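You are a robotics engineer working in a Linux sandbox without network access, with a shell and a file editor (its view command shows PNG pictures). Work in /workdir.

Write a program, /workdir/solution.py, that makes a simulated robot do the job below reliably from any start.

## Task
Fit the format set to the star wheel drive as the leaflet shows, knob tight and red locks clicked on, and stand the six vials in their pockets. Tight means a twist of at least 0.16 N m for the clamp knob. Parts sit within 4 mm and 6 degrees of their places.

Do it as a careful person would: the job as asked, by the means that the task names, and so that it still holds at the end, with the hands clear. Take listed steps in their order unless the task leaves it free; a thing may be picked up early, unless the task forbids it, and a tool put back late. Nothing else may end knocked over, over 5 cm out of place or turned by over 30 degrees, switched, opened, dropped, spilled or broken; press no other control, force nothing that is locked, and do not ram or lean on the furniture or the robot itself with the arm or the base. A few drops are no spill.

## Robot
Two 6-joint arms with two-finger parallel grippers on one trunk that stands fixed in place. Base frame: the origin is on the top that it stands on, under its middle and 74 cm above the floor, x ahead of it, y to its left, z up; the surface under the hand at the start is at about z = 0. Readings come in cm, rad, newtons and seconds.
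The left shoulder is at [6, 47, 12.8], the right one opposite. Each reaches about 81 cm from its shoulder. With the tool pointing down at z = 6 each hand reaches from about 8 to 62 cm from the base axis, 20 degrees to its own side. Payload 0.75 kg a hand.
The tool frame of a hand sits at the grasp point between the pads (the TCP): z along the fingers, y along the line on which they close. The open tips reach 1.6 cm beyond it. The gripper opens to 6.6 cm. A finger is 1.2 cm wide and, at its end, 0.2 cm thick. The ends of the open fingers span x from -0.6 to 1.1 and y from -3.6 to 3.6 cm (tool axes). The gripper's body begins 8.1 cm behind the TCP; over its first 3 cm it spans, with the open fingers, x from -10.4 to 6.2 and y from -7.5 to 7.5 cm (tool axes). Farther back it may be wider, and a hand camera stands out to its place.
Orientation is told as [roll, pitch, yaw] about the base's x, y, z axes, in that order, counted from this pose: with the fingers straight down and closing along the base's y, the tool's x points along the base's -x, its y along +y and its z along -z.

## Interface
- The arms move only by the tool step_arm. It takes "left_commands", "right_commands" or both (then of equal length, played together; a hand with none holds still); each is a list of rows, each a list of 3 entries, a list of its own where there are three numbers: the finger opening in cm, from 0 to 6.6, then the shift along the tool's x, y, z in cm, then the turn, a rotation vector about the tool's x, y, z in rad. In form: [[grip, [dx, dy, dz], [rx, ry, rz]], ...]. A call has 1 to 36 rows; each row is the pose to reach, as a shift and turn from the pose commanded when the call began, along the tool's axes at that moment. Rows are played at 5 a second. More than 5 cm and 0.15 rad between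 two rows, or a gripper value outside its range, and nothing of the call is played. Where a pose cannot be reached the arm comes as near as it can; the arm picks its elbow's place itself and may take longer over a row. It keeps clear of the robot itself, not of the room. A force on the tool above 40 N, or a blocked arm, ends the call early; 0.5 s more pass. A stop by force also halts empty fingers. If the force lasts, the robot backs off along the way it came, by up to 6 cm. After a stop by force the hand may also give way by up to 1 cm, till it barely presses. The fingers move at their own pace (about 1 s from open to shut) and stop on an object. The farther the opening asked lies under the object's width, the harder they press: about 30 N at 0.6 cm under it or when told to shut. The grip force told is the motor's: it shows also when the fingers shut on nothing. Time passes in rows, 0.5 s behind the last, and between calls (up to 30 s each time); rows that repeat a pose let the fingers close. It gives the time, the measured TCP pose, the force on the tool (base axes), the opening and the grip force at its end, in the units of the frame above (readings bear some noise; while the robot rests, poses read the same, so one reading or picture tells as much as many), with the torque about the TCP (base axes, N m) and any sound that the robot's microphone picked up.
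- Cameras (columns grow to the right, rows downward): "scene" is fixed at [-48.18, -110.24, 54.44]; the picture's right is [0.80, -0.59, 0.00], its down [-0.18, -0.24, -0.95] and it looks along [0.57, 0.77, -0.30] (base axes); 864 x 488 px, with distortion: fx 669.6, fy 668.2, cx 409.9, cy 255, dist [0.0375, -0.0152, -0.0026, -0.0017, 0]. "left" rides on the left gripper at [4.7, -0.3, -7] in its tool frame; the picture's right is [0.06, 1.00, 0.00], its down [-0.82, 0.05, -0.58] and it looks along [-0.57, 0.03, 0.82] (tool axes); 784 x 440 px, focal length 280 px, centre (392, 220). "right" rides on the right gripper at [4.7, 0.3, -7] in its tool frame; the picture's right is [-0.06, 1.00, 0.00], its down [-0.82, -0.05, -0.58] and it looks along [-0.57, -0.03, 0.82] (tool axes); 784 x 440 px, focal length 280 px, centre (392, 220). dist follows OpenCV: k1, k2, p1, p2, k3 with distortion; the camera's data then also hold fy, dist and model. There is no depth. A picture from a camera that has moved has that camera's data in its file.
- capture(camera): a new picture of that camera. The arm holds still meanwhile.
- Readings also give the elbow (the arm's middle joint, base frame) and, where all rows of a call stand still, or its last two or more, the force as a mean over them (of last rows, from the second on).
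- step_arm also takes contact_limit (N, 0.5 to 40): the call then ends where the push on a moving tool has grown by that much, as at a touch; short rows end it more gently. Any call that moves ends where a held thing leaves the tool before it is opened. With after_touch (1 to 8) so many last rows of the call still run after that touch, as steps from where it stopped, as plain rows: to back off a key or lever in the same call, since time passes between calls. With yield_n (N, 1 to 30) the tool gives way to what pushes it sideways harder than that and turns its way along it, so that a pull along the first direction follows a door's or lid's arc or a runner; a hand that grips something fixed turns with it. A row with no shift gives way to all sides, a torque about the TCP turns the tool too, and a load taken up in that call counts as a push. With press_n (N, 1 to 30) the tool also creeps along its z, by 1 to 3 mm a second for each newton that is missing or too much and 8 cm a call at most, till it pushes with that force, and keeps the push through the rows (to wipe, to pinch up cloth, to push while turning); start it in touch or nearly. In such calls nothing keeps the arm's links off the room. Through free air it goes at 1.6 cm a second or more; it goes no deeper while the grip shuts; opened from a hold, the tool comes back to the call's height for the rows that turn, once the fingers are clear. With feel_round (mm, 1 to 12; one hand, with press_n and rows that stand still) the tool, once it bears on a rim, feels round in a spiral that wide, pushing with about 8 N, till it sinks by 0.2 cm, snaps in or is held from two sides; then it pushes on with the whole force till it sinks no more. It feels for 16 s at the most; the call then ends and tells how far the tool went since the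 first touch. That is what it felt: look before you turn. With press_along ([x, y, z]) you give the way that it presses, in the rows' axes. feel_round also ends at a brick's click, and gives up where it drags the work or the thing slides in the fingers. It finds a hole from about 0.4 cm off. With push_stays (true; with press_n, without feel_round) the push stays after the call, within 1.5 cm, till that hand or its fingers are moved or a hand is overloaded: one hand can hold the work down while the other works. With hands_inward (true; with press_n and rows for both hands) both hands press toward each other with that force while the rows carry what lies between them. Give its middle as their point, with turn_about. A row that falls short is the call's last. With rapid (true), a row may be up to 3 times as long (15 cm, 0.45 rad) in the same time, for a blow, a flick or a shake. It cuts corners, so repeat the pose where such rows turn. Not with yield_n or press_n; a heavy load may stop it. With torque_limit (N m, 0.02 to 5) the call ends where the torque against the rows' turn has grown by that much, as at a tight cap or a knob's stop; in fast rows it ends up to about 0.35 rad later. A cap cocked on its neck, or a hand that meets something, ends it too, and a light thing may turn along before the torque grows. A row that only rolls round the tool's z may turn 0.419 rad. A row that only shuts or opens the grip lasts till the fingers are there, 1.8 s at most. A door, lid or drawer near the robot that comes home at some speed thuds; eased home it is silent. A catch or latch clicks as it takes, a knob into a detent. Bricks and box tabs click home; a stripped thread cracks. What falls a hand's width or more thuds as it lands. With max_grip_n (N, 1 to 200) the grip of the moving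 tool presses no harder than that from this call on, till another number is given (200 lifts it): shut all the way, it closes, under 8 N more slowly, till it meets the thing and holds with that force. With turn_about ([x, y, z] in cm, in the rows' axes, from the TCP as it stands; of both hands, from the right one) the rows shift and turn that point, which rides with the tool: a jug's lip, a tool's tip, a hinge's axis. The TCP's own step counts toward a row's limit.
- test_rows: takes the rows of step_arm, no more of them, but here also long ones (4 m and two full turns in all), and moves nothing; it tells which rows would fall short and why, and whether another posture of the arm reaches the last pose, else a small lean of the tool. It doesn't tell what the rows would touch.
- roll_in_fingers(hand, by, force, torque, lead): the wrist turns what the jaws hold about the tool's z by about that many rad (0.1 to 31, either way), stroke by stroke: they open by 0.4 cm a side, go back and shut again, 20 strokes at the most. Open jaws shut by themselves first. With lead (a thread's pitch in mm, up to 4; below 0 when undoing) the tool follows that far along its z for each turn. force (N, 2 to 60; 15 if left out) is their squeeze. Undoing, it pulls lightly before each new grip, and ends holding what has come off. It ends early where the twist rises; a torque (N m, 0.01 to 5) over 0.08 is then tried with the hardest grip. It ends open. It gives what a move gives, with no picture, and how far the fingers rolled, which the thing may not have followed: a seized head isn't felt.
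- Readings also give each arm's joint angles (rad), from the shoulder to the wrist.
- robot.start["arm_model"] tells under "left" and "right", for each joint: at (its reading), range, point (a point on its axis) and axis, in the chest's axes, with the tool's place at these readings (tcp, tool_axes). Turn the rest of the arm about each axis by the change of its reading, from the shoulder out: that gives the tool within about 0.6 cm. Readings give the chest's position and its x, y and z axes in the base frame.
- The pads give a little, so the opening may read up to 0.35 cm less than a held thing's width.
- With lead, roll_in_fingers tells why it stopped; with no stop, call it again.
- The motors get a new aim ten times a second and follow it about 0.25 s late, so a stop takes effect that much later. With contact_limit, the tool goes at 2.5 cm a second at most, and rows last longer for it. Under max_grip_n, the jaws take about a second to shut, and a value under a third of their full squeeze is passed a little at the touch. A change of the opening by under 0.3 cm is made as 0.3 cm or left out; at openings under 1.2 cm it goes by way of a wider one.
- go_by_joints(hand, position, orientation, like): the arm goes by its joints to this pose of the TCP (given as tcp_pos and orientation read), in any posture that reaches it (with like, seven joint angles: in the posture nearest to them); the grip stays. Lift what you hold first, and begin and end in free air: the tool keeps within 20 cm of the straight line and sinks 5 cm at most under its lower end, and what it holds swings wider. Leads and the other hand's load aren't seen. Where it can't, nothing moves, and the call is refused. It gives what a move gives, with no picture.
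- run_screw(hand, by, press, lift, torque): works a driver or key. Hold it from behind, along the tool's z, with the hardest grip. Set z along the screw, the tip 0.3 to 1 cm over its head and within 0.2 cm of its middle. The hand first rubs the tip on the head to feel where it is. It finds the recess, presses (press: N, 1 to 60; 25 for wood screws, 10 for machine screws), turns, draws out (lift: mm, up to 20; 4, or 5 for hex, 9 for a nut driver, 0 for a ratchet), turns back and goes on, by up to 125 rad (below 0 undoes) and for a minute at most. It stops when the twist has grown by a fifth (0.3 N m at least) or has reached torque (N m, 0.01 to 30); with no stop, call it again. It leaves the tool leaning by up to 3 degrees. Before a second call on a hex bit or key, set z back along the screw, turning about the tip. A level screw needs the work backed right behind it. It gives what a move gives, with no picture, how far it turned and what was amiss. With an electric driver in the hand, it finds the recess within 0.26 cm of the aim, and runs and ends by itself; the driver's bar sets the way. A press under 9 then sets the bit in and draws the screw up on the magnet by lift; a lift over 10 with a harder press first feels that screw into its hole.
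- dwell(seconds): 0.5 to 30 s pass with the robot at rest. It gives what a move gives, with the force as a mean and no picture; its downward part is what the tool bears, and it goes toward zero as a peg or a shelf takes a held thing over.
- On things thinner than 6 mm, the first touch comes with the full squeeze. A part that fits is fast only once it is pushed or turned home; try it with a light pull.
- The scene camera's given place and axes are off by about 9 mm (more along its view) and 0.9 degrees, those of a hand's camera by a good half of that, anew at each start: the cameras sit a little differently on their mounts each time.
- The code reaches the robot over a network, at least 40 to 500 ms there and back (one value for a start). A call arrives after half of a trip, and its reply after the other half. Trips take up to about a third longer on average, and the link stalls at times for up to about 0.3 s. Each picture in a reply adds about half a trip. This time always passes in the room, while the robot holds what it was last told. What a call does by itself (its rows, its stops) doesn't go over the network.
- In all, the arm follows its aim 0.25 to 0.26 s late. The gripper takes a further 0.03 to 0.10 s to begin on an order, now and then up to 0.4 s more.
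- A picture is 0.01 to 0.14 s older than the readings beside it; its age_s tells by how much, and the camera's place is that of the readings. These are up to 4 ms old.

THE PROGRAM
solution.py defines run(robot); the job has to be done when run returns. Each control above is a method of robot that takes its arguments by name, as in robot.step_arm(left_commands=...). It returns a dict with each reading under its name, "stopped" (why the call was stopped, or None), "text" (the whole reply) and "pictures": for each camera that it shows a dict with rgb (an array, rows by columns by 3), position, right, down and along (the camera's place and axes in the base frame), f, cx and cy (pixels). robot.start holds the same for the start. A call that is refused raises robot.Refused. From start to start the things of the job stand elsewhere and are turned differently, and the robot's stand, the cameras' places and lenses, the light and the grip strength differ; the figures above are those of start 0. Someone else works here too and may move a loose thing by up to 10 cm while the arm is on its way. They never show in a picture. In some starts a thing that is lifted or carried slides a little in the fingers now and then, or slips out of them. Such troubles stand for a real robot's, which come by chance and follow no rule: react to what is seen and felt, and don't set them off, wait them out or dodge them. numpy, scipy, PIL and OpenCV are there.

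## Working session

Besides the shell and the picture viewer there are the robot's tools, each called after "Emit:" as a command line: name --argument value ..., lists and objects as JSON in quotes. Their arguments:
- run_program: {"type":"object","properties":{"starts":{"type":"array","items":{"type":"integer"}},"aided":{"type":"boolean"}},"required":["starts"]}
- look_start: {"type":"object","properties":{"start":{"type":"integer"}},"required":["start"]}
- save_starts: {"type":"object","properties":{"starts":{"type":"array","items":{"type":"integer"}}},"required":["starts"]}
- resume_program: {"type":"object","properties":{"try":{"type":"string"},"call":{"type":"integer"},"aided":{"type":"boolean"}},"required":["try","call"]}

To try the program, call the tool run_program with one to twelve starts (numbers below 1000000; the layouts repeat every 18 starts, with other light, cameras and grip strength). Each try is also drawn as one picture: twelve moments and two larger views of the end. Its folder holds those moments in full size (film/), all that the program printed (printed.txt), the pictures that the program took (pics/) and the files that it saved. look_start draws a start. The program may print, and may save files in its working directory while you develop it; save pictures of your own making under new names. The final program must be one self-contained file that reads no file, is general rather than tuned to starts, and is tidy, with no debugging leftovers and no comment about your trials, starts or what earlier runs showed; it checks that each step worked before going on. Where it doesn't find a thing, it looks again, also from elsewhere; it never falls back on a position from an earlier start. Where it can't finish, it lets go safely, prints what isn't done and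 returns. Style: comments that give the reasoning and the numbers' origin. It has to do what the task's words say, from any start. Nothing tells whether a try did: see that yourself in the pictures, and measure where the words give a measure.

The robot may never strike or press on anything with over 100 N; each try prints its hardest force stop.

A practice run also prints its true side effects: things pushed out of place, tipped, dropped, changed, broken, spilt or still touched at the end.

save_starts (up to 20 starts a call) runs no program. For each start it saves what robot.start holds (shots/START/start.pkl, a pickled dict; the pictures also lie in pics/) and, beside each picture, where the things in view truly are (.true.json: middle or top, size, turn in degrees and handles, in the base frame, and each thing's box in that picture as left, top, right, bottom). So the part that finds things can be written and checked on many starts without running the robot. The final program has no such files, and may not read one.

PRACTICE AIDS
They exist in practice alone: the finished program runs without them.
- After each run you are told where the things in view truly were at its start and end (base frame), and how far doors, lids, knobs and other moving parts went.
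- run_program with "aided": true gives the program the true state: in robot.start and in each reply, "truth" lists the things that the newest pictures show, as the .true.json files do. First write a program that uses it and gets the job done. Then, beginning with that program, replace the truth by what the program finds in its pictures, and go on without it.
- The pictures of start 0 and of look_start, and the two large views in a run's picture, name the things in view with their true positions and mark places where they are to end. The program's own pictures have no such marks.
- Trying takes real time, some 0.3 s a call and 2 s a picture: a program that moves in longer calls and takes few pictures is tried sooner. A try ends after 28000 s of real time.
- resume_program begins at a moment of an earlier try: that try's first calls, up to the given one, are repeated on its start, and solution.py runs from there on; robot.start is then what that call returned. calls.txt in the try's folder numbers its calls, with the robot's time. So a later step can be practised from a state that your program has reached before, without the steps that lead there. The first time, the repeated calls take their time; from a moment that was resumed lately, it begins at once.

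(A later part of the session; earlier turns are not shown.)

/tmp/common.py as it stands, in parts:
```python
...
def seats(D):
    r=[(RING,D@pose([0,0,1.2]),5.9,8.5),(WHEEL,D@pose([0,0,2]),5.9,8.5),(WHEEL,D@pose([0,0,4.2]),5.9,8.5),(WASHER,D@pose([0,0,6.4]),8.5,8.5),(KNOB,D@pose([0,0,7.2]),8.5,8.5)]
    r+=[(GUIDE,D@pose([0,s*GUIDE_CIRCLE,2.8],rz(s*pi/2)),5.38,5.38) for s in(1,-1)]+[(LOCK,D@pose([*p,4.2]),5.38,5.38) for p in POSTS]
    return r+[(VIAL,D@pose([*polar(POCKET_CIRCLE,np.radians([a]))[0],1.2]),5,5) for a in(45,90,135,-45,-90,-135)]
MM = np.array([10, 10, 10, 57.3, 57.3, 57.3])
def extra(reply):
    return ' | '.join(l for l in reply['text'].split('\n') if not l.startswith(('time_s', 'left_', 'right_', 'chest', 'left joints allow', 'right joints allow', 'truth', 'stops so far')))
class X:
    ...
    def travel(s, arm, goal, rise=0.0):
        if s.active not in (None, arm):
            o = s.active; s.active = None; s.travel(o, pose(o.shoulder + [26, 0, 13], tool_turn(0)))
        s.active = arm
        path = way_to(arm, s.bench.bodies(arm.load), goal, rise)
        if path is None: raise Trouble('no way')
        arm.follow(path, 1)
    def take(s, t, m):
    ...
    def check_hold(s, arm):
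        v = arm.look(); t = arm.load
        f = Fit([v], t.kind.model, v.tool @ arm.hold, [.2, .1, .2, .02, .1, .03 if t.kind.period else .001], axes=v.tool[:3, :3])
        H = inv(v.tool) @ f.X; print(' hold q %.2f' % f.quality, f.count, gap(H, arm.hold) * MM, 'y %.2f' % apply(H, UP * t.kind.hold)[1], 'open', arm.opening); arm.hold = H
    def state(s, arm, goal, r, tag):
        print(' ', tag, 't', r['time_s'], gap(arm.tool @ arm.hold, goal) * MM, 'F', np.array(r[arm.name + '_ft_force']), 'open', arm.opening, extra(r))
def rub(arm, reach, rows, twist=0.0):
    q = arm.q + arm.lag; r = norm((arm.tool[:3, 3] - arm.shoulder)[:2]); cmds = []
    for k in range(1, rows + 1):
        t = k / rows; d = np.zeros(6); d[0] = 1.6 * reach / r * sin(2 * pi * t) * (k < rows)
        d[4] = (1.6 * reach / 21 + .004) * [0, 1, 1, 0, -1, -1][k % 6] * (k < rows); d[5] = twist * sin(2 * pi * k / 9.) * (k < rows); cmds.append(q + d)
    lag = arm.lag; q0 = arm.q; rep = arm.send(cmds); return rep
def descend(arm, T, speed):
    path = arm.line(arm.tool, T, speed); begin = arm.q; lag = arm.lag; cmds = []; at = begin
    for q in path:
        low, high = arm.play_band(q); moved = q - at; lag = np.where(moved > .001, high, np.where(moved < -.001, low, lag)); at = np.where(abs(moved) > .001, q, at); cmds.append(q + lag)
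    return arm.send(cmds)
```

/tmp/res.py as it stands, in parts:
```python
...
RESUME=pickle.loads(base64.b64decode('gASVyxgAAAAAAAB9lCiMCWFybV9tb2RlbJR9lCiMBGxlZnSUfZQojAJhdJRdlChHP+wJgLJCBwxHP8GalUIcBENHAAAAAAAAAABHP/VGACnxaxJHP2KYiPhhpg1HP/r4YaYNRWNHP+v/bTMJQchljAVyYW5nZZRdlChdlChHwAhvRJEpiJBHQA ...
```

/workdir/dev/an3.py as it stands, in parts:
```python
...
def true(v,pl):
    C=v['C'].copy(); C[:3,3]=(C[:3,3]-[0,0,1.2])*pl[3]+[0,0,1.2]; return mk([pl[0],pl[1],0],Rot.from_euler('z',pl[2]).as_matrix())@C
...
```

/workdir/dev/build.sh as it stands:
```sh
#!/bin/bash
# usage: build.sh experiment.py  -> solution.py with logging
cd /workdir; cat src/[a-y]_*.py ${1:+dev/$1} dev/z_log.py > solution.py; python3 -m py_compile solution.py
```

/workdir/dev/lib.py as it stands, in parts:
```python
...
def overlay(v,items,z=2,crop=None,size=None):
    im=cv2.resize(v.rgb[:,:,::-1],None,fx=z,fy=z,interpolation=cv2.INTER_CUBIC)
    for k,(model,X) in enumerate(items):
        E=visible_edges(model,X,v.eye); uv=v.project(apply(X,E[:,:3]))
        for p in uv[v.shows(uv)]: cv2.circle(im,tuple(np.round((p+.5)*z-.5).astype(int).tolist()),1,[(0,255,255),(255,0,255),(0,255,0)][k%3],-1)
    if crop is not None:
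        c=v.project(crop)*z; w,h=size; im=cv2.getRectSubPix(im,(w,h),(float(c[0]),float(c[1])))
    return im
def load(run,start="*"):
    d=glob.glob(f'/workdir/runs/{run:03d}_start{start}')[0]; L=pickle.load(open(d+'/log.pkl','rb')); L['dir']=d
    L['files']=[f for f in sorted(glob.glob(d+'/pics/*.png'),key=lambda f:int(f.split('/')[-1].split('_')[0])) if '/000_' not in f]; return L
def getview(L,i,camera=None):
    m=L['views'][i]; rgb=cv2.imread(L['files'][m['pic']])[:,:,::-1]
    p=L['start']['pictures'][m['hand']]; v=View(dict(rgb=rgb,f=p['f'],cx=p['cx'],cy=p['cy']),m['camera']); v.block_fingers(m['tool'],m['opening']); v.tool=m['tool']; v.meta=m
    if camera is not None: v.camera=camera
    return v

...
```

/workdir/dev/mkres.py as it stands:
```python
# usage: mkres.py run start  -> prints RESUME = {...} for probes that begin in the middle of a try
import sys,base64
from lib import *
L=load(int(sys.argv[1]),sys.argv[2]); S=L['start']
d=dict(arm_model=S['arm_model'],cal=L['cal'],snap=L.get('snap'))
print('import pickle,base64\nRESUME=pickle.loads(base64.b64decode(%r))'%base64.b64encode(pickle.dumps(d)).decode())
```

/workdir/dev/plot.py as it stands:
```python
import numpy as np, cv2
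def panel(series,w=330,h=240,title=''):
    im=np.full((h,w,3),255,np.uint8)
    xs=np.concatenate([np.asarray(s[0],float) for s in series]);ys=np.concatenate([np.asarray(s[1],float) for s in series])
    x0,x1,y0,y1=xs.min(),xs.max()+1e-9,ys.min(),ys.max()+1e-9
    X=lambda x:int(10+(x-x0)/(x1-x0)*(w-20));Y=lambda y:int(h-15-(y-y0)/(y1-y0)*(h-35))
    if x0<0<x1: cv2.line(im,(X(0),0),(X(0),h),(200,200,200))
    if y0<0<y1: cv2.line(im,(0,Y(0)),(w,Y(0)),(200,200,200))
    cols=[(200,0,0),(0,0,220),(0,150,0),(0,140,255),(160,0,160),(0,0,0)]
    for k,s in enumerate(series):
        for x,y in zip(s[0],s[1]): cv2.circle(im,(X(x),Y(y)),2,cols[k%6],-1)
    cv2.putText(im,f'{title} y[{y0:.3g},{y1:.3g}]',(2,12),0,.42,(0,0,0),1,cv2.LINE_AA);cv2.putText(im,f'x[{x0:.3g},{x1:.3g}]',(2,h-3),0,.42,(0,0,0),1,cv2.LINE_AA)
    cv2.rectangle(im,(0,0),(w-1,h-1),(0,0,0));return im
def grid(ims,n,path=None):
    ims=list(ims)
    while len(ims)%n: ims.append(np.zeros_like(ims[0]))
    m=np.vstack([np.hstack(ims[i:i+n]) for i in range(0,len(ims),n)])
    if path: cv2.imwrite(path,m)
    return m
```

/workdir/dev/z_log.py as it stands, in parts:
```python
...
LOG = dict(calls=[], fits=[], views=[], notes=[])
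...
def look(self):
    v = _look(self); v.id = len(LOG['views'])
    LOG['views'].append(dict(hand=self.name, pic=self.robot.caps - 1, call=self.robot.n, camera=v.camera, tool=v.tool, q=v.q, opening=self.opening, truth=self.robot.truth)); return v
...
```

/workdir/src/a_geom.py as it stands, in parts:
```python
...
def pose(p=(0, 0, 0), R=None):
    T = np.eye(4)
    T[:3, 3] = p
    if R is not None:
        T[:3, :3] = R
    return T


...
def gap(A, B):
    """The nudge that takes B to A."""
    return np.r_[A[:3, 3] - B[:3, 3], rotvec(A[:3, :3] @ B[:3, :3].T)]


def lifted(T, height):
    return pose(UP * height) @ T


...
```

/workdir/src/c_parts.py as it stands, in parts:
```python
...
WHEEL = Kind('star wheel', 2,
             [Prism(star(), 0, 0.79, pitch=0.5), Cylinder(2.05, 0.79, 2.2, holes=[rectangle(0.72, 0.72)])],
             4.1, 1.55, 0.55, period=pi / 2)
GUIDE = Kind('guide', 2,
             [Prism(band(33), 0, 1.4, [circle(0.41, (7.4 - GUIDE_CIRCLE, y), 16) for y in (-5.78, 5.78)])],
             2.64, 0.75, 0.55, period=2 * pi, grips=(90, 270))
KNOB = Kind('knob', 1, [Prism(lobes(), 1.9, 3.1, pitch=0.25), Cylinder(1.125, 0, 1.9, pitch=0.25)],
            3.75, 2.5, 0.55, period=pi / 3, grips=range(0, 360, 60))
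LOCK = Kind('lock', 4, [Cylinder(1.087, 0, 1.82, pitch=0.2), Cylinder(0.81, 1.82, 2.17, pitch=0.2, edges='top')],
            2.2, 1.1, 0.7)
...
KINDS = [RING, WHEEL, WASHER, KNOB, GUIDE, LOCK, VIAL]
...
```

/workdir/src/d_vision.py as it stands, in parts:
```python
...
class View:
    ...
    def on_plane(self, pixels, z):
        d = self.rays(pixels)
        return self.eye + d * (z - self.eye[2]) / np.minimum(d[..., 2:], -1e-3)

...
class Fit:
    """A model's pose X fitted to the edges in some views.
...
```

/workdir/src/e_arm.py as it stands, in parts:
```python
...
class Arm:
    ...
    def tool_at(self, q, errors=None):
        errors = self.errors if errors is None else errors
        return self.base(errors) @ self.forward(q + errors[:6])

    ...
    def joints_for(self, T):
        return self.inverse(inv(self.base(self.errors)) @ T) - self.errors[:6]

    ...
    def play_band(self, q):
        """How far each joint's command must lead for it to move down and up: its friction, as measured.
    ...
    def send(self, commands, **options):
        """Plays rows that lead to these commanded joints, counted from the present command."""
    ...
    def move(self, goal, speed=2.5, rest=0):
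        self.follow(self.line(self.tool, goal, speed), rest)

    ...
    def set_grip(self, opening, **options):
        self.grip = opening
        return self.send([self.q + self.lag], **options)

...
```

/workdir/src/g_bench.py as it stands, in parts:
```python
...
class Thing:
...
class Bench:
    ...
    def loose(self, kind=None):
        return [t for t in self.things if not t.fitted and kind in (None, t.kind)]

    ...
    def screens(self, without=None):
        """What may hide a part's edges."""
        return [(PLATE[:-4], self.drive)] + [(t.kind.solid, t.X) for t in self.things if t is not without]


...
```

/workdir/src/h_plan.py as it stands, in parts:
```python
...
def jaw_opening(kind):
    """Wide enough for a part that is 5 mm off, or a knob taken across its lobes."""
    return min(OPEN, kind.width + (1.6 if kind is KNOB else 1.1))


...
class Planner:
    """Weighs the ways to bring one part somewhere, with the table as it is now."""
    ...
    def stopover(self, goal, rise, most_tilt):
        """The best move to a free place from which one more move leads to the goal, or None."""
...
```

```bash
cd /workdir; cat runs/011_start2/out.txt | cut -c1-420
```

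```text
  knob q 0.75 [-0.2 -0.2 8.7 0.5 -0.2 -0.1]
roll t 233.8 q5 2.382 tcp [-0.6 3.7 38.9] F [4.4 6.5 4.7] T [-0.41, 0.35, 0.18] open 4.04 21.0 
  knob q 0.69 [-0.3 0.3 8.3 -0.5 0.2 37.7]
open t 235.1 q5 2.402 tcp [-2.2 1.1 36.0] F [0.8 1.5 3.1] T [0.31, -0.16, -0.01] open 5.64 0.0 
back t 238.6 q5 -2.826 tcp [-2.6 -0.8 33.4] F [-14.8 -17.2 -4.0] T [0.25, -0.22, -0.04] open 5.64 0.1 
  knob q 0.73 [0.0 0.1 8.7 -0.3 0.6 37.1]
  miss [-0.8 -1.7 -8.2 -0.9 0.5 0.2]
shut t 241.6 q5 -2.858 tcp [-1.1 -0.6 36.2] F [0.4 2.2 -5.3] T [0.08, -0.18, -0.05] open 4.08 21.2 
roll t 245.8 q5 2.364 tcp [-0.1 -0.7 36.0] F [9.4 12.2 -0.2] T [0.38, 0.0, -0.01] open 4.08 21.3 
open t 246.9 q5 2.373 tcp [-0.6 -2.3 36.2] F [-0.8 -2.0 -5.0] T [0.25, -0.16, 0.02] open 5.56 0.1 
back t 250.3 q5 -2.851 tcp [0.8 -2.3 37.9] F [7.4 9.5 -0.1] T [0.0, -0.05, -0.01] open 5.56 0.0 
  knob q 0.77 [0.1 0.2 7.6 -0.2 0.6 38.3]
  miss [-2.0 0.8 -1.4 -0.1 0.1 0.7]
shut t 253.1 q5 -2.886 tcp [-0.2 0.3 43.3] F [-1.3 -3.6 -4.7] T [0.13, -0.31, -0.06] open 4.08 20.6 
roll t 257.4 q5 2.335 tcp [0.0 0.4 42.9] F [12.6 12.1 1.3] T [-0.3, 0.38, 0.09] open 4.08 20.2 
open t 258.4 q5 2.348 tcp [-2.4 2.5 43.0] F [7.4 8.1 -0.7] T [-0.3, 0.17, 0.08] open 5.56 0.1 
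back t 261.9 q5 -2.884 tcp [-2.5 3.4 43.8] F [9.5 14.1 1.3] T [-0.34, 0.13, -0.04] open 5.56 0.0 
  knob q 0.75 [0.3 0.3 6.5 -0.3 0.5 38.7]
  miss [1.0 -1.2 -4.5 -0.5 0.2 -0.1]
shut t 264.9 q5 -2.882 tcp [-0.0 0.4 37.4] F [-3.9 -2.1 2.9] T [-0.11, -0.35, 0.05] open 4.08 21.7 
roll t 269.2 q5 2.341 tcp [-0.0 0.6 35.9] F [10.9 14.1 14.1] T [-0.33, 0.62, 0.09] open 4.08 20.7 
open t 270.2 q5 2.350 tcp [0.7 -0.7 34.3] F [1.9 3.9 5.4] T [-0.27, 0.27, 0.08] open 5.56 0.1 
back t 273.6 q5 -2.870 tcp [1.2 -2.2 32.1] F [-9.0 -10.5 -2.0] T [0.16, -0.23, 0.02] open 5.56 0.1 
  knob q 0.74 [0.0 0.3 5.5 -0.1 0.6 41.3]
  miss [0.5 0.2 0.3 0.0 0.1 0.2]
shut t 276.9 q5 -2.939 tcp [0.4 0.5 42.3] F [-11.7 -15.4 -15.6] T [0.53, -0.26, -0.02] open 4.08 21.0 
roll t 281.2 q5 2.289 tcp [-0.4 0.9 42.2] F [14.2 19.0 3.6] T [-0.31, 0.42, 0.09] open 4.08 21.2 
open t 282.6 q5 2.292 tcp [-0.3 0.9 42.6] F [-2.5 -1.8 -5.4] T [0.11, -0.19, -0.02] open 5.56 0.0 
back t 286.0 q5 -2.931 tcp [0.9 1.8 44.8] F [4.3 4.5 -2.6] T [0.25, -0.12, -0.04] open 5.56 0.0 
  knob q 0.75 [0.1 0.3 4.6 -0.3 0.5 41.7]
  miss [0.1 -0.8 -3.9 -0.3 -0.2 0.9]
shut t 289.0 q5 -2.947 tcp [-0.3 0.2 36.2] F [-4.9 -4.9 2.8] T [0.08, -0.19, 0.01] open 4.08 20.9 
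roll t 293.5 q5 2.281 tcp [-0.2 0.1 34.5] F [4.2 3.7 9.4] T [-0.41, 0.51, 0.12] open 4.08 21.0 
open t 294.5 q5 2.283 tcp [-0.3 0.1 34.1] F [0.6 0.7 4.7] T [-0.28, 0.12, -0.01] open 5.56 0.2 
back t 297.9 q5 -2.936 tcp [-1.7 -0.4 30.7] F [-12.6 -16.8 -3.9] T [0.22, -0.21, -0.03] open 5.56 0.0 
  knob q 0.73 [0.2 0.3 3.2 -0.3 0.5 42.0]
  miss [0.6 1.4 0.6 0.2 0.1 0.5]
shut t 301.1 q5 -2.949 tcp [1.4 1.5 40.1] F [8.8 11.3 -0.7] T [-0.29, 0.11, 0.01] open 4.08 20.9 
roll t 305.4 q5 2.269 tcp [-0.3 1.9 39.5] F [-1.2 -2.7 -5.5] T [-0.01, 0.31, 0.05] open 4.08 21.0 
open t 306.4 q5 2.280 tcp [1.2 3.0 40.8] F [7.5 10.3 -1.6] T [0.0, -0.1, 0.0] open 5.56 0.0 
back t 309.8 q5 -2.941 tcp [0.9 2.2 41.9] F [4.2 6.9 -2.5] T [0.06, -0.07, 0.0] open 5.56 0.1 
  knob q 0.73 [0.3 0.1 2.2 -0.2 0.5 43.0]
  miss [-0.2 -2.8 -2.5 -0.6 -0.1 0.6]
shut t 312.7 q5 -2.968 tcp [-1.6 -1.2 34.8] F [2.2 4.5 6.7] T [-0.1, 0.23, -0.01] open 4.08 20.9 
   [call 45 step_arm stopped: stopped in row 16 (right hand): the torque grew by the amount asked; the commanded pose is now the measured one ]
roll t 316.4 q5 1.015 tcp [1.2 -0.1 33.0] F [2.1 4.8 1.9] T [-0.48, 0.12, -0.18] open 3.96 18.5 stopped in row 16 (right hand): the torque grew by the amount asked; the commanded pose is now the measured one
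dwell t 318.1 q5 1.015 tcp [1.2 -0.1 33.0] F [1.9 3.6 1.6] T [-0.22, 0.08, -0.24] open 3.96 19.2 
open t 319.1 q5 0.989 tcp [1.3 -0.5 33.1] F [-7.2 -9.6 -4.6] T [0.33, -0.2, -0.07] open 5.56 0.1 
  knob q 0.70 [-0.1 -0.2 1.4 -0.1 -0.7 13.1]
```

```bash
cd /workdir/dev
cat > /tmp/probe.py <<'E'
def run(robot):
    robot.start = dict(robot.start, arm_model=RESUME['arm_model']); s = X(robot); s.cal.place = RESUME['cal'][0]
    for a, e in zip(s.arms, RESUME['cal'][1]): a.errors = e
    b = s.bench; b.leaflet = b.drive @ pose([16.5, 0, 0]); b.board = b.drive @ pose([4.5, 36.5, 0])
    for name, Y, fitted in RESUME['snap'][-1][1]:
        t = Thing(next(k for k in KINDS if k.name == name), Y); t.fitted = fitted; b.things.append(t)
    b.things.append(Thing(LOCK, pose([*EXTRA, 0])))
    arm = s.arms[1]; arm.grip = 5.6; arm.lag = np.clip(arm.lag, *arm.play_band(arm.q)); arm.move(lifted(arm.tool, 4)); s.active = arm; LOG['snap'] = []; LOG['cal'] = RESUME['cal']
    for kind, goal, entry, clear in seats(b.drive)[5:]:
        if not b.loose(kind): continue
        LOG['snap'].append((robot.n, [(t.kind.name, t.X, t.fitted) for t in b.things]))
        rise = clear + .8 - goal[2, 3]; mt = .7
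        m, t = min([(Planner(s.arms, b, t).move(t.X, goal, rise, mt), t) for t in b.loose(kind)], key=lambda m: m[0].cost if m[0] else 1e9)
        if not m:
            m = Planner(s.arms, b, t).stopover(goal, rise, mt); arm = m.arm; print(kind.name, 'relay', arm.name, m.goal[:3, 3]); s.take(t, m)
            s.travel(arm, lifted(m.goal, 3) @ inv(arm.hold), 4); s.check_hold(arm); descend(arm, lifted(m.goal, -.2) @ inv(arm.hold), 1.)
            arm.set_grip(jaw_opening(kind)); arm.load = None; t.X = m.goal; arm.lag = np.clip(arm.lag, *arm.play_band(arm.q)); arm.move(lifted(arm.tool, 6))
            m = Planner(s.arms, b, t).move(t.X, goal, rise, mt)
        arm = m.arm; print(kind.name, arm.name, 'tilt %.0f' % (m.tilt * 57.3), 'call', robot.n); s.take(t, m); goal = m.goal
        s.travel(arm, lifted(goal, rise + .7) @ inv(arm.hold), 4); s.check_hold(arm); height = lambda: (arm.tool @ arm.hold)[2, 3]
        at = lambda z: lifted(goal, z - goal[2, 3]) @ inv(arm.hold)
        for attempt in range(3):
            arm.move(at(entry + .4), 1.5, 1); print('  hover', gap(arm.tool @ arm.hold, at(entry + .4) @ arm.hold) * MM)
            r = descend(arm, at(entry - .6), .4); s.state(arm, lifted(goal, entry - goal[2, 3]), r, 'touch')
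            for reach, rows in ((.2, 18), (.35, 36)):
                if height() < entry - .25: break
                r = rub(arm, reach, rows, .02 * (kind in (GUIDE, WHEEL))); s.state(arm, lifted(goal, entry - goal[2, 3]), r, 'rub')
            if height() < entry - .25 or kind in (KNOB, LOCK): break
            arm.move(at(entry + 1.5), 1.5, 1); s.check_hold(arm)
        if kind is GUIDE: s.check_hold(arm)
        r = descend(arm, at(goal[2, 3] - .4), .7); s.state(arm, goal, r, 'seat')
        if kind is GUIDE: s.check_hold(arm)
        if kind is LOCK:
            for k in range(4):
                if 'click' in r['text']: break
                r = arm.send([arm.joints_for(lifted(arm.tool_at(arm.q + arm.lag), -.3 * (j + 1))) for j in range(3)]); s.state(arm, goal, r, 'push')
            s.check_hold(arm); r = descend(arm, arm.tool, 1)
        r = arm.set_grip(jaw_opening(kind)); print('  open', extra(r)); arm.load = None; t.X = goal; t.fitted = True; arm.lag = np.clip(arm.lag, *arm.play_band(arm.q))
        arm.move(lifted(arm.tool, rise + 1), 2, 1); v = arm.look(); f = Fit([v], kind.model, goal, [.1, .1, .2, .02, .02, .02], b.screens(t)); print('  check q %.2f' % f.quality, f.count, gap(f.X, goal) * MM)
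E
python3 - <<'E'
import json
for c in ('scene','left','right'):
    T=json.load(open(f'/workdir/shots/2/pics/000_{c}.true.json')); T=T if isinstance(T,list) else T['things']
    print(c,[t['centre'] for t in T if 'lock' in t['name']])
E
```

```text
scene [[51.6, -0.7, 1.1], [50.0, 6.7, 1.1], [18.4, -16.8, 1.1]]
left [[51.6, -0.7, 1.1], [50.0, 6.7, 1.1], [18.4, -16.8, 1.1]]
right [[51.6, -0.7, 1.1], [50.0, 6.7, 1.1], [18.4, -16.8, 1.1]]
```

```bash
cd /workdir/dev; python3 - <<'E'
from lib import *
L=load(10)
# find red blobs in calibration views
pts=[]
for i in range(16):
    v=getview(L,i); r=v.smooth; m=((r[...,0]>1.8*r[...,1])&(r[...,0]>1.8*r[...,2])&(r[...,0]>60)&~v.blocked).astype(np.uint8)
    n,lab,st,c=cv2.connectedComponentsWithStats(m)
    for k in range(1,n):
        if st[k,4]>80: pts.append(v.on_plane(c[k],1.2)[:2])
print(np.round(sorted(pts,key=lambda p:p[1]),1).tolist())
E
```

```text
[[58.6, -31.7], [58.6, -31.6], [58.3, -31.4], [59.2, -30.5], [58.2, -29.6], [59.9, -29.4], [55.1, -29.0], [57.3, -20.1], [20.7, -19.2], [18.3, -17.8], [17.2, -17.1], [17.9, -16.3], [64.9, -15.2], [57.2, -14.2], [63.5, -9.6], [58.4, -6.0], [65.2, -3.6], [66.1, -2.9], [62.6, -2.7], [58.5, -2.6], [59.2, -2.0], [50.4, -1.6], [53.4, -1.5], [64.5, -1.4], [50.6, -1.3], [50.7, -1.3], [50.8, -1.2], [50.8, -1.2], [50.8, -1.2], [51.3, -1.2], [51.2, -1.0], [51.5, -0.8], [51.3, -0.7], [51.5, -0.7], [51.4, -0.7], [50.7, -0.6], [48.9, -0.5], [59.7, -0.3], [50.7, 0.0], [60.1, 0.1], [61.5, 0.7], [48.7, 5.6], [49.2, 6.2], [49.2, 6.2], [47.9, 6.2], [49.2, 6.3], [49.6, 6.5], [49.7, 6.6], [49.4, 6.6], [50.0, 6.7], [49.7, 6.7], [49.0, 6.8], [47.6, 7.0], [48.7, 7.3]]
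```

```bash
cd /workdir/dev; sed -i '/EXTRA/d' /tmp/probe.py; cat /tmp/res.py /tmp/common.py /tmp/probe.py > x_rest.py; ./build.sh x_rest.py
```

```text
(no output)
```

Emit:
resume_program --try "011_start2" --call 155 --aided true

```text
start 2: the program ran to its end; ended at 427 s after 60 calls; force stops 0; side effects: fs guide0 is still touched; picture: runs/012_start2/film.png
truly, at the start (base frame, cm): bronze thrust ring middle [43.2, 42.1, 0.4], turned -165.0 degrees; thick steel washer middle [27.2, 38.7, 0.4], turned -161.0 degrees; star wheel middle [19.5, 14.0, 1.1], turned -90.0 degrees; star wheel middle [47.2, 18.5, 1.1], turned -110.0 degrees; curved guide middle [35.3, -22.2, 0.7], turned -99.0 degrees; curved guide middle [38.0, -30.2, 0.7], turned -90.0 degrees; test vial middle [17.7, -25.7, 3.9], turned 82.0 degrees; test vial middle [52.1, -49.2, 3.9], turned -69.0 degrees; test vial middle [53.5, -40.8, 3.9], turned -94.0 degrees; test vial middle [38.3, -44.6, 3.9], turned -137.0 degrees; test vial middle [16.0, -32.8, 3.9], turned -154.0 degrees; test vial middle [54.0, -29.5, 3.9], turned -113.0 degrees; clamp knob middle [56.9, 37.9, 1.6], turned 157.0 degrees; quick lock middle [51.6, -0.7, 1.1], turned -47.0 degrees; quick lock middle [50.0, 6.7, 1.1], turned -44.0 degrees; quick lock middle [18.4, -16.8, 1.1], turned 162.0 degrees
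truly, at the end (base frame, cm): thick steel washer middle [38.1, -4.0, 6.8], turned -124.0 degrees; star wheel middle [38.0, -4.0, 5.3], turned -87.0 degrees; star wheel middle [38.0, -4.0, 3.1], turned -90.0 degrees; curved guide middle [38.0, 3.6, 3.5], turned 91.0 degrees; curved guide middle [38.1, -11.6, 3.5], turned -90.0 degrees; test vial middle [17.7, -25.7, 3.9], turned 82.0 degrees; test vial middle [52.1, -49.2, 3.9], turned -69.0 degrees; test vial middle [53.5, -40.8, 3.9], turned -94.0 degrees; test vial middle [38.3, -44.6, 3.9], turned -137.0 degrees; test vial middle [16.0, -32.8, 3.9], turned -154.0 degrees; test vial middle [54.0, -29.5, 3.9], turned -113.0 degrees; clamp knob middle [38.0, -4.0, 8.9], turned 133.0 degrees; quick lock middle [51.6, -0.7, 1.1], turned -47.0 degrees; quick lock middle [43.8, 3.4, 5.3], turned -31.0 degrees; quick lock middle [18.4, -16.8, 1.1], turned 162.0 degrees; quick lock middle [59.5, -30.5, 1.1], turned -149.0 degrees
real 69 s; cpu 3 calls 60 pics 15
```

```bash
cd /workdir; cat runs/012_start2/out.txt | cut -c1-330
```

```text
guide relay right [12.5 -1.0 0.0]
 seen q 0.88 138 [-2.7 -1.2 0.6 -0.1 0.0 0.2]
 down [0.8 -0.1 -1.0 0.0 -0.3 0.4]
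 shut 2.6 21.0 [0.3 1.1 -0.1 0.1 -0.2 -0.0] 
 hold q 0.84 63 [-0.5 0.9 -0.1 0.1 -0.2 -0.2] y -0.03 open 2.6
guide left tilt 0 call 10
 seen q 0.86 160 [1.9 1.1 0.5 0.0 0.1 -0.2]
 down [1.0 -0.6 -1.2 -0.3 -0.0 -0.2]
 shut 2.6 20.8 [0.7 0.6 -0.3 0.2 0.1 0.1] 
 hold q 0.90 90 [-0.2 0.4 0.5 -0.1 -0.1 0.1] y -0.04 open 2.6
  hover [-0.0 -1.3 0.7 -0.2 -0.1 -0.1]
  touch t 365.5 [-0.2 -0.1 -6.2 0.1 0.0 0.2] F [1.1 -1.9 4.2] open 2.6 
 hold q 0.88 90 [0.1 0.0 0.0 -0.0 0.1 0.1] y -0.04 open 2.6
  seat t 367.3 [0.4 -0.6 0.1 -0.1 -0.2 0.1] F [3.2 -5.5 11.9] open 2.6 
 hold q 0.82 92 [0.0 -0.0 0.0 -0.1 -0.1 0.4] y -0.04 open 2.6
  open 
  check q 0.91 131 [0.4 -0.5 0.4 0.2 -0.1 -0.1]
guide right tilt 0 call 26
 seen q 0.88 132 [-2.2 -1.5 0.6 -0.1 0.1 0.1]
 down [-0.5 0.2 -1.2 0.0 -0.1 0.3]
 shut 2.6 20.7 [0.0 1.1 -0.3 0.2 -0.0 -0.2] 
 hold q 0.70 74 [-0.8 1.1 0.4 -0.2 -0.1 -0.3] y -0.03 open 2.6
  hover [-0.2 0.8 -0.1 0.0 -0.1 -0.2]
  touch t 392.5 [0.7 0.3 -5.5 0.0 0.1 -0.0] F [0.6 1.7 5.0] open 2.6 
 hold q 0.79 73 [-0.0 0.0 -0.0 -0.1 -0.0 -0.0] y -0.03 open 2.6
  seat t 394.3 [0.6 0.5 0.2 0.1 -0.0 -0.3] F [3.3 1.5 15.2] open 2.6 
 hold q 0.77 73 [0.5 -0.1 -0.2 -0.5 -0.0 0.0] y -0.04 open 2.6
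  open 
  check q 0.87 111 [0.1 0.4 0.5 -0.6 -0.4 -0.1]
lock left tilt 20 call 42
 seen q 0.69 92 [-3.0 -0.2 0.9 0.0 -0.1 0.0]
 down [0.9 0.4 -0.1 0.3 -0.1 -0.2]
 shut 2.08 21.2 [-0.5 -0.3 -0.3 -0.2 0.1 0.1] 
 hold q 0.73 52 [-0.6 0.3 1.6 0.0 0.5 -0.0] y -0.01 open 2.08
  hover [-0.2 0.8 -0.8 -0.0 0.3 0.1]
  touch t 417.4 [-0.1 -0.5 -5.6 -0.1 -0.3 -0.3] F [2.9 -2.0 4.9] open 2.08 
  seat t 418.4 [0.5 -0.9 0.3 -0.2 -0.4 -0.3] F [1.0 -4.1 13.8] open 2.08 heard: snap
  push t 419.6 [1.7 -1.6 -1.8 -0.8 -0.8 0.0] F [0.5 -2.3 17.8] open 2.12 
  push t 420.8 [2.0 -1.8 -2.1 -1.1 -1.2 0.1] F [-4.5 3.0 25.7] open 2.08 
  push t 422.1 [3.5 -3.1 -2.1 -1.6 -1.7 -0.1] F [-7.6 7.7 28.2] open 2.12 
  push t 423.3 [6.7 -4.9 -2.2 -2.1 -2.6 -0.1] F [-9.1 10.9 31.0] open 2.08 
 hold q 0.47 51 [3.2 0.2 -2.0 -0.5 1.2 -0.0] y 0.00 open 2.08
  open left hand out of reach, approached as far as the arm can: row 1 (row 1: the arm can't take that pose from this posture; short by 0.0 cm and 0.087 rad)
Traceback (most recent call last):
  File "solution.py", line 1162, in run
    _run(r)
    ~~~~^^^
  File "solution.py", line 1124, in run
    arm.move(lifted(arm.tool, rise + 1), 2, 1); v = arm.look(); f = Fit([v], kind.model, goal, [.1, .1, .2, .02, .02, .02], b.screens(t)); print('  check q %.2f' % f.quality, f.count, gap(f.X, goal) * MM)
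    ~~~~~~~~^^^^^^^^^^^^^^^^^^^^^^^^^^^^^^^^^^
  File "solution.py", line 642, in move
    self.follow(self.line(self.tool, goal, speed), rest)
    ~~~~~~~~~~~^^^^^^^^^^^^^^^^^^^^^^^^^^^^^^^^^^^^^^^^^
  File "solution.py", line 627, in follow
    raise Trouble(f'the {self.name} arm was held up ({reply["stopped"]})')
<run_path>.Trouble: the left arm was held up (None)
```

View /workdir/runs/012_start2/film.png

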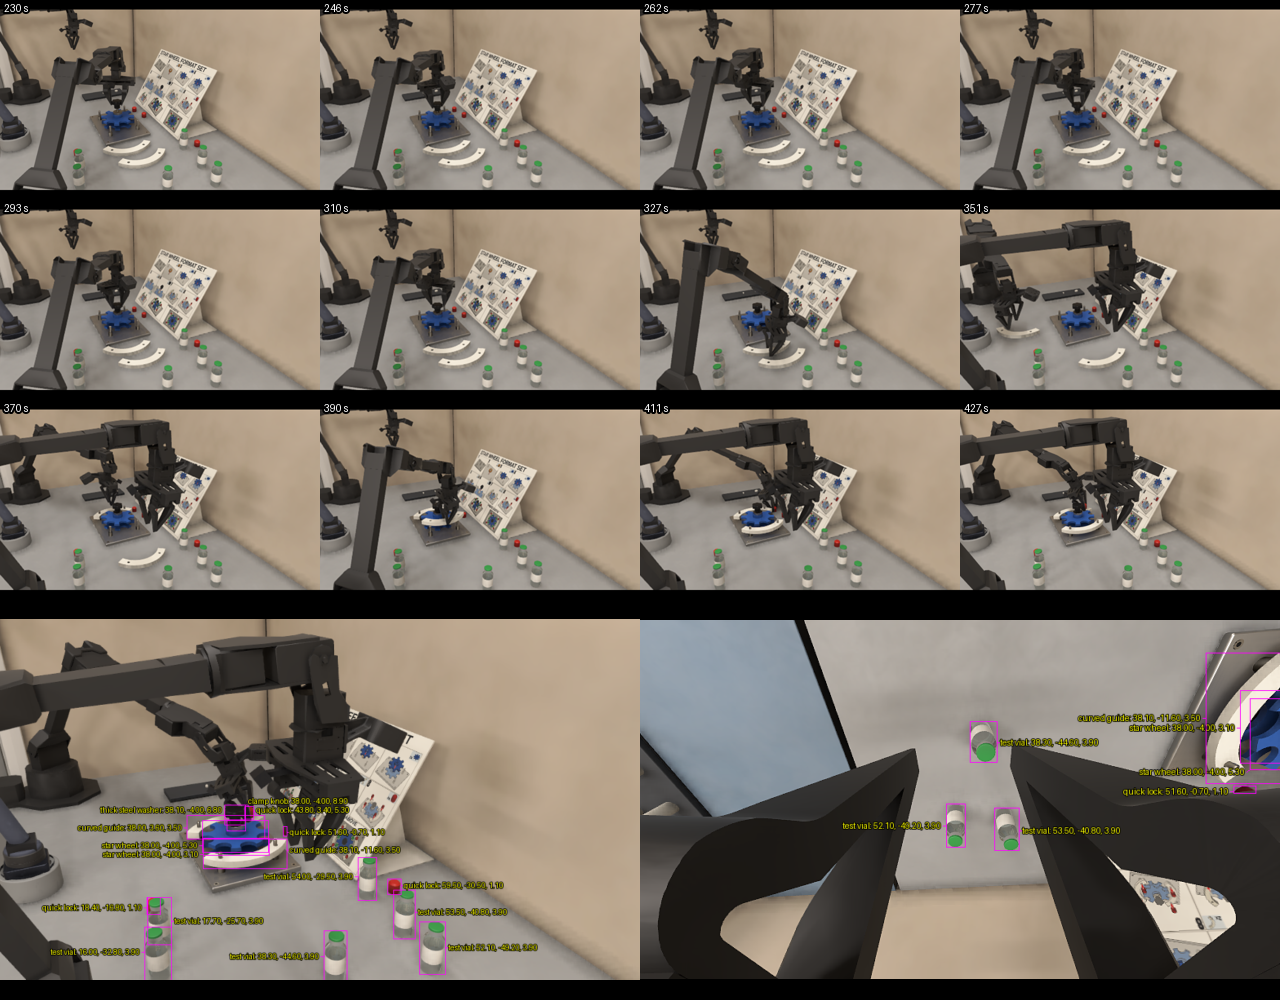

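```bash
cd /workdir/dev; python3 - <<'E'
from lib import *
L=load(12)
for i in range(50,60):
    n,k,r=L['calls'][i]; c=k.get('left_commands'); print(i+1,n,len(c) if c else '',np.round(np.r_[c[-1][0],c[-1][1],c[-1][2]],3) if c else '', r['time_s'],r['left_tcp_pos'],r['left_joint angles'],r['left_ft_force'],r['left_opening'])
    print('     ',' | '.join(l for l in r['text'].split('\n') if not l.startswith(('time_s', 'left_', 'right_', 'chest', 'left joints allow', 'right joints allow', 'truth', 'stops so far')))[:400])
print(L['calls'][52][2].keys())
E
```

```text
51 step_arm 3 [ 0.     0.33  -0.07   0.87  -0.001 -0.004  0.003] 417.4 [43.33, 2.58, 7.24] [0.923, 0.604, 0.0, 1.253, -0.19, 0.918, 0.522] [2.9, -2.0, 4.9] 2.08
      
52 step_arm 2 [ 0.     0.285  0.289  0.946  0.     0.001 -0.007] 418.4 [43.38, 2.54, 6.65] [0.923, 0.611, 0.0, 1.262, -0.19, 0.901, 0.524] [1.0, -4.1, 13.8] 2.08
      heard: snap
53 step_arm 3 [ 0.     0.344 -0.002  0.833  0.001  0.     0.   ] 419.6 [43.47, 2.48, 6.45] [0.923, 0.611, 0.0, 1.274, -0.195, 0.876, 0.534] [0.5, -2.3, 17.8] 2.12
      
54 step_arm 3 [ 0.     0.344 -0.002  0.833  0.001  0.     0.   ] 420.8 [43.48, 2.46, 6.42] [0.923, 0.607, 0.0, 1.283, -0.201, 0.864, 0.539] [-4.5, 3.0, 25.7] 2.08
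      
55 step_arm 3 [ 0.     0.344 -0.002  0.833  0.001  0.     0.   ] 422.1 [43.6, 2.35, 6.43] [0.923, 0.606, 0.0, 1.288, -0.208, 0.848, 0.545] [-7.6, 7.7, 28.2] 2.12
      
56 step_arm 3 [ 0.     0.344 -0.001  0.834  0.001  0.     0.   ] 423.3 [43.87, 2.18, 6.43] [0.923, 0.606, 0.0, 1.293, -0.215, 0.826, 0.548] [-9.1, 10.9, 31.0] 2.08
      Traceback (most recent call last):
  File "<stdin>", line 4, in <module>
KeyError: 'time_s'
```

```bash
cd /workdir/dev; python3 - <<'E'
from lib import *
L=load(12)
for i in range(56,60):
    n,k,r=L['calls'][i]; c=k.get('left_commands')
    if not c: print(n,r.keys(), r.get('text')); continue
    print(i+1,n,len(c) if c else '',[np.round(np.r_[x[0],x[1],x[2]],3).tolist() for x in c], r['time_s'],r['left_tcp_pos'],r['left_orientation'],r['left_joint angles'],r['left_ft_force'],r['left_opening'])
    print('     ',' | '.join(l for l in r['text'].split('\n') if not l.startswith(('time_s', 'left_', 'right_', 'chest', 'left joints allow', 'right joints allow', 'truth', 'stops so far')))[:400])
print(L['calls'][51][2].keys(), L['calls'][51][2].get('heard'))
E
```

```text
capture dict_keys(['stopped', 'text', 'taken', 'truth', 'pictures']) taken
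58 step_arm 1 [[0.0, 0.0, 0.0, 0.0, -0.0, 0.0, -0.0]] 424.3 [44.09, 2.08, 6.45] [-0.042, -0.464, -0.476] [0.92, 0.607, 0.0, 1.293, -0.213, 0.812, 0.545] [-8.5, 10.9, 27.6] 1.92
      
59 step_arm 1 [[3.3, 0.0, 0.0, 0.0, -0.0, 0.0, -0.0]] 426.2 [44.0, 1.97, 6.55] [-0.038, -0.466, -0.483] [0.923, 0.606, 0.0, 1.293, -0.218, 0.812, 0.545] [-0.2, -0.6, -0.2] 3.28
      left hand out of reach, approached as far as the arm can: row 1 (row 1: the arm can't take that pose from this posture; short by 0.0 cm and 0.087 rad)
60 step_arm 3 [[3.3, -1.737, -0.223, -2.708, 0.009, -0.026, 0.002], [3.3, -2.851, -0.286, -4.962, 0.014, -0.042, -0.002], [3.3, -2.851, -0.286, -4.962, 0.014, -0.042, -0.002]] 427.4 [43.46, 2.67, 5.9] [-0.047, -0.485, -0.478] [0.923, 0.576, 0.0, 1.377, -0.234, 0.74, 0.569] [8.8, -11.6, -4.8] 3.32
      
dict_keys(['stopped', 'text', 'time_s', 'left_tcp_pos', 'left_orientation', 'left_ft_force', 'left_ft_torque', 'left_opening', 'left_grip_force', 'left_joint angles', 'left_elbow', 'right_tcp_pos', 'right_orientation', 'right_ft_force', 'right_ft_torque', 'right_opening', 'right_grip_force', 'right_joint angles', 'right_elbow', "left joints allow a turn about the tool's z of", 'chest position', 'chest axes', 'heard', 'stops so far', 'truth', 'pictures']) snap
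```

```bash
cd /workdir/dev; python3 - <<'E'
from lib import *
for run in (11,12):
    L=load(run)
    for i,(n,k,r) in enumerate(L['calls']):
        if n=='capture':
            print(run,i+1,[(t['name'][:10],t['centre'],t['yaw']) for t in r['truth'] if any(w in t['name'] for w in('washer','wheel','knob'))])
print(L['calls'][2][2].get('truth',[None])[0])
E
ls /workdir/runs/007_start2/pics | head -3; python3 - <<'E'
import cv2
im=cv2.imread('/workdir/runs/012_start2/film/11_427s.png'); print(im.shape)
E
```

```text
11 1 [('thick stee', [38.0, -4.1, 6.8], -128.0), ('star wheel', [38.0, -4.0, 5.3], -91.0), ('star wheel', [38.0, -4.0, 3.1], -90.0), ('clamp knob', [38.0, -4.0, 9.6], 120.0)]
11 3 [('thick stee', [38.0, -4.1, 6.8], -128.0), ('star wheel', [38.0, -4.0, 5.3], -91.0), ('star wheel', [38.0, -4.0, 3.1], -90.0), ('clamp knob', [38.0, -4.0, 9.6], -23.0)]
11 6 [('thick stee', [38.0, -4.1, 6.8], -128.0), ('star wheel', [38.0, -4.0, 5.3], -91.0), ('star wheel', [38.0, -4.0, 3.1], -90.0), ('clamp knob', [38.0, -4.0, 9.6], -23.0)]
11 12 [('thick stee', [38.0, -4.1, 6.8], -128.0), ('star wheel', [38.0, -4.0, 5.3], -91.0), ('star wheel', [38.0, -4.0, 3.1], -90.0), ('clamp knob', [38.0, -4.0, 9.5], 38.0)]
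11 18 [('thick stee', [38.0, -4.1, 6.8], -128.0), ('star wheel', [38.0, -4.0, 5.3], -91.0), ('star wheel', [38.0, -4.0, 3.1], -90.0), ('clamp knob', [38.0, -4.0, 9.3], 99.0)]
11 24 [('thick stee', [38.0, -4.1, 6.8], -128.0), ('star wheel', [38.0, -4.0, 5.3], -91.0), ('star wheel', [38.0, -4.0, 3.1], -90.0), ('clamp knob', [38.0, -4.0, 9.2], 161.0)]
11 30 [('thick stee', [38.0, -4.1, 6.8], -128.0), ('star wheel', [38.0, -4.0, 5.3], -91.0), ('star wheel', [38.0, -4.0, 3.1], -90.0), ('clamp knob', [38.0, -4.0, 9.1], -138.0)]
11 36 [('thick stee', [38.0, -4.1, 6.8], -128.0), ('star wheel', [38.0, -4.0, 5.3], -91.0), ('star wheel', [38.0, -4.0, 3.1], -90.0), ('clamp knob', [38.0, -4.0, 9.0], -78.0)]
11 42 [('thick stee', [38.0, -4.1, 6.8], -128.0), ('star wheel', [38.0, -4.0, 5.3], -91.0), ('star wheel', [38.0, -4.0, 3.1], -90.0), ('clamp knob', [38.0, -4.0, 8.9], -17.0)]
11 48 [('thick stee', [38.0, -4.1, 6.8], -128.0), ('star wheel', [38.0, -4.0, 5.3], -91.0), ('star wheel', [38.0, -4.0, 3.1], -90.0), ('clamp knob', [38.0, -4.0, 8.9], 133.0)]
12 3 [('thick stee', [38.0, -4.1, 6.8], -128.0), ('star wheel', [38.0, -4.0, 5.3], -91.0), ('star wheel', [38.0, -4.0, 3.1], -90.0), ('clamp knob', [38.0, -4.0, 8.9], 133.0)]
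12 7 [('thick stee', [38.0, -4.1, 6.8], -128.0), ('star wheel', [38.0, -4.0, 5.3], -91.0), ('star wheel', [38.0, -4.0, 3.1], -90.0), ('clamp knob', [38.0, -4.0, 8.9], 133.0)]
12 13 [('thick stee', [38.0, -4.1, 6.8], -128.0), ('star wheel', [38.0, -4.0, 5.3], -91.0), ('star wheel', [38.0, -4.0, 3.1], -90.0), ('clamp knob', [38.0, -4.0, 8.9], 133.0)]
12 18 [('thick stee', [38.0, -4.1, 6.8], -128.0), ('star wheel', [38.0, -4.0, 5.3], -91.0), ('star wheel', [38.0, -4.0, 3.1], -90.0), ('clamp knob', [38.0, -4.0, 8.9], 133.0)]
12 21 [('thick stee', [38.0, -4.1, 6.8], -128.0), ('star wheel', [38.0, -4.0, 5.3], -91.0), ('star wheel', [38.0, -4.0, 3.1], -90.0), ('clamp knob', [38.0, -4.0, 8.9], 133.0)]
12 23 [('thick stee', [38.0, -4.1, 6.8], -128.0), ('star wheel', [38.0, -4.0, 5.3], -91.0), ('star wheel', [38.0, -4.0, 3.1], -90.0), ('clamp knob', [38.0, -4.0, 8.9], 133.0)]
12 26 [('thick stee', [38.0, -4.1, 6.8], -128.0), ('star wheel', [38.0, -4.0, 5.3], -90.0), ('star wheel', [38.0, -4.0, 3.1], -90.0), ('clamp knob', [38.0, -4.0, 8.9], 133.0)]
12 30 [('thick stee', [38.0, -4.1, 6.8], -128.0), ('star wheel', [38.0, -4.0, 5.3], -90.0), ('star wheel', [38.0, -4.0, 3.1], -90.0), ('clamp knob', [38.0, -4.0, 8.9], 133.0)]
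12 34 [('thick stee', [38.0, -4.1, 6.8], -128.0), ('star wheel', [38.0, -4.0, 5.3], -90.0), ('star wheel', [38.0, -4.0, 3.1], -90.0), ('clamp knob', [38.0, -4.0, 8.9], 133.0)]
12 37 [('thick stee', [38.0, -4.1, 6.8], -128.0), ('star wheel', [38.0, -4.0, 5.3], -90.0), ('star wheel', [38.0, -4.0, 3.1], -90.0), ('clamp knob', [38.0, -4.0, 8.9], 133.0)]
12 39 [('thick stee', [38.0, -4.1, 6.8], -128.0), ('star wheel', [38.0, -4.0, 5.3], -90.0), ('star wheel', [38.0, -4.0, 3.1], -90.0), ('clamp knob', [38.0, -4.0, 8.9], 133.0)]
12 42 [('thick stee', [38.0, -4.1, 6.8], -128.0), ('star wheel', [38.0, -4.0, 5.3], -90.0), ('star wheel', [38.0, -4.0, 3.1], -90.0), ('clamp knob', [38.0, -4.0, 8.9], 133.0)]
12 45 [('thick stee', [38.0, -4.1, 6.8], -128.0), ('star wheel', [38.0, -4.0, 5.3], -90.0), ('star wheel', [38.0, -4.0, 3.1], -90.0), ('clamp knob', [38.0, -4.0, 8.9], 133.0)]
12 49 [('thick stee', [38.0, -4.1, 6.8], -128.0), ('star wheel', [38.0, -4.0, 5.3], -90.0), ('star wheel', [38.0, -4.0, 3.1], -90.0), ('clamp knob', [38.0, -4.0, 8.9], 133.0)]
12 57 [('thick stee', [38.0, -4.1, 6.8], -128.0), ('star wheel', [38.0, -4.0, 5.3], -90.0), ('star wheel', [38.0, -4.0, 3.1], -90.0), ('clamp knob', [38.0, -4.0, 8.9], 133.0)]
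{'name': 'thick steel washer', 'centre': [38.0, -4.1, 6.8], 'size': [3.8, 3.8, 0.8], 'yaw': -128.0, 'tilt': 0, 'foot_top_z': [6.4, 7.2]}
000_left.json
000_left.png
000_right.json
(400, 640, 3)
```

```bash
cd /workdir/dev; python3 - <<'E'
from lib import *
L=load(11)
for i,(n,k,r) in enumerate(L['calls']):
    if n=='capture': print([(t['foot_top_z'],t['size']) for t in r['truth'] if 'knob' in t['name']], end=' ')
print([t for t in r['truth'] if 'knob' in t['name'] or 'wheel' in t['name'] or 'ring' in t['name']])
v=getview(L,len(L['views'])-1)
cv2.imwrite('/workdir/viz/a.png',cv2.resize(v.rgb[:,:,::-1],None,fx=1.5,fy=1.5))
L=load(7,2)
best=[]
for i,m in enumerate(L['views']):
    for t in m['truth']:
        if 'vial' in t['name']:
            v=np.array(t['centre'])-m['camera'][:3,3]; q=v@m['camera'][:3,:3]
            if q[2]>0 and abs(q[0]/q[2])<.5 and -.7<q[1]/q[2]<.1: best.append((norm(v),i,t['centre']))
best.sort(); ims=[]
for d,i,c in best[:6]:
    v=getview(L,i); ims.append(overlay(v,[],3,c,(380,480)))
grid(ims,3,'/workdir/viz/b.png')
E
```

```text
[([8.0, 11.2], [4.2, 4.2, 3.2])] [([7.9, 11.2], [4.2, 4.2, 3.2])] [([8.0, 11.2], [4.2, 4.2, 3.2])] [([7.9, 11.1], [4.2, 4.2, 3.2])] [([7.7, 10.9], [4.2, 4.2, 3.2])] [([7.6, 10.8], [4.2, 4.2, 3.2])] [([7.5, 10.7], [4.2, 4.2, 3.2])] [([7.4, 10.6], [4.2, 4.2, 3.2])] [([7.3, 10.5], [4.2, 4.2, 3.2])] [([7.3, 10.5], [4.2, 4.2, 3.2])] [{'name': 'bronze thrust ring', 'centre': [38.0, -4.0, 1.6], 'size': [4.4, 4.4, 0.8], 'yaw': -149.0, 'tilt': 0, 'foot_top_z': [1.2, 2.0]}, {'name': 'star wheel', 'centre': [38.0, -4.0, 5.3], 'size': [13.2, 13.2, 2.2], 'yaw': -91.0, 'tilt': 0, 'foot_top_z': [4.2, 6.4]}, {'name': 'star wheel', 'centre': [38.0, -4.0, 3.1], 'size': [13.2, 13.2, 2.2], 'yaw': -90.0, 'tilt': 0, 'foot_top_z': [2.0, 4.2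]}, {'name': 'clamp knob', 'centre': [38.0, -4.0, 8.9], 'size': [4.2, 4.2, 3.2], 'yaw': 133.0, 'tilt': 0, 'foot_top_z': [7.3, 10.5]}]Traceback (most recent call last):
  File "<stdin>", line 6, in <module>
  File "/workdir/dev/lib.py", line 20, in getview
    p=L['start']['pictures'][m['hand']]; v=View(dict(rgb=rgb,f=p['f'],cx=p['cx'],cy=p['cy']),m['camera']); v.block_fingers(m['tool'],m['opening']); v.tool=m['tool']; v.meta=m
      ~~~~~~~~~~~~~~~~~~~~~~^^^^^^^^^^^
KeyError: 'right'
```

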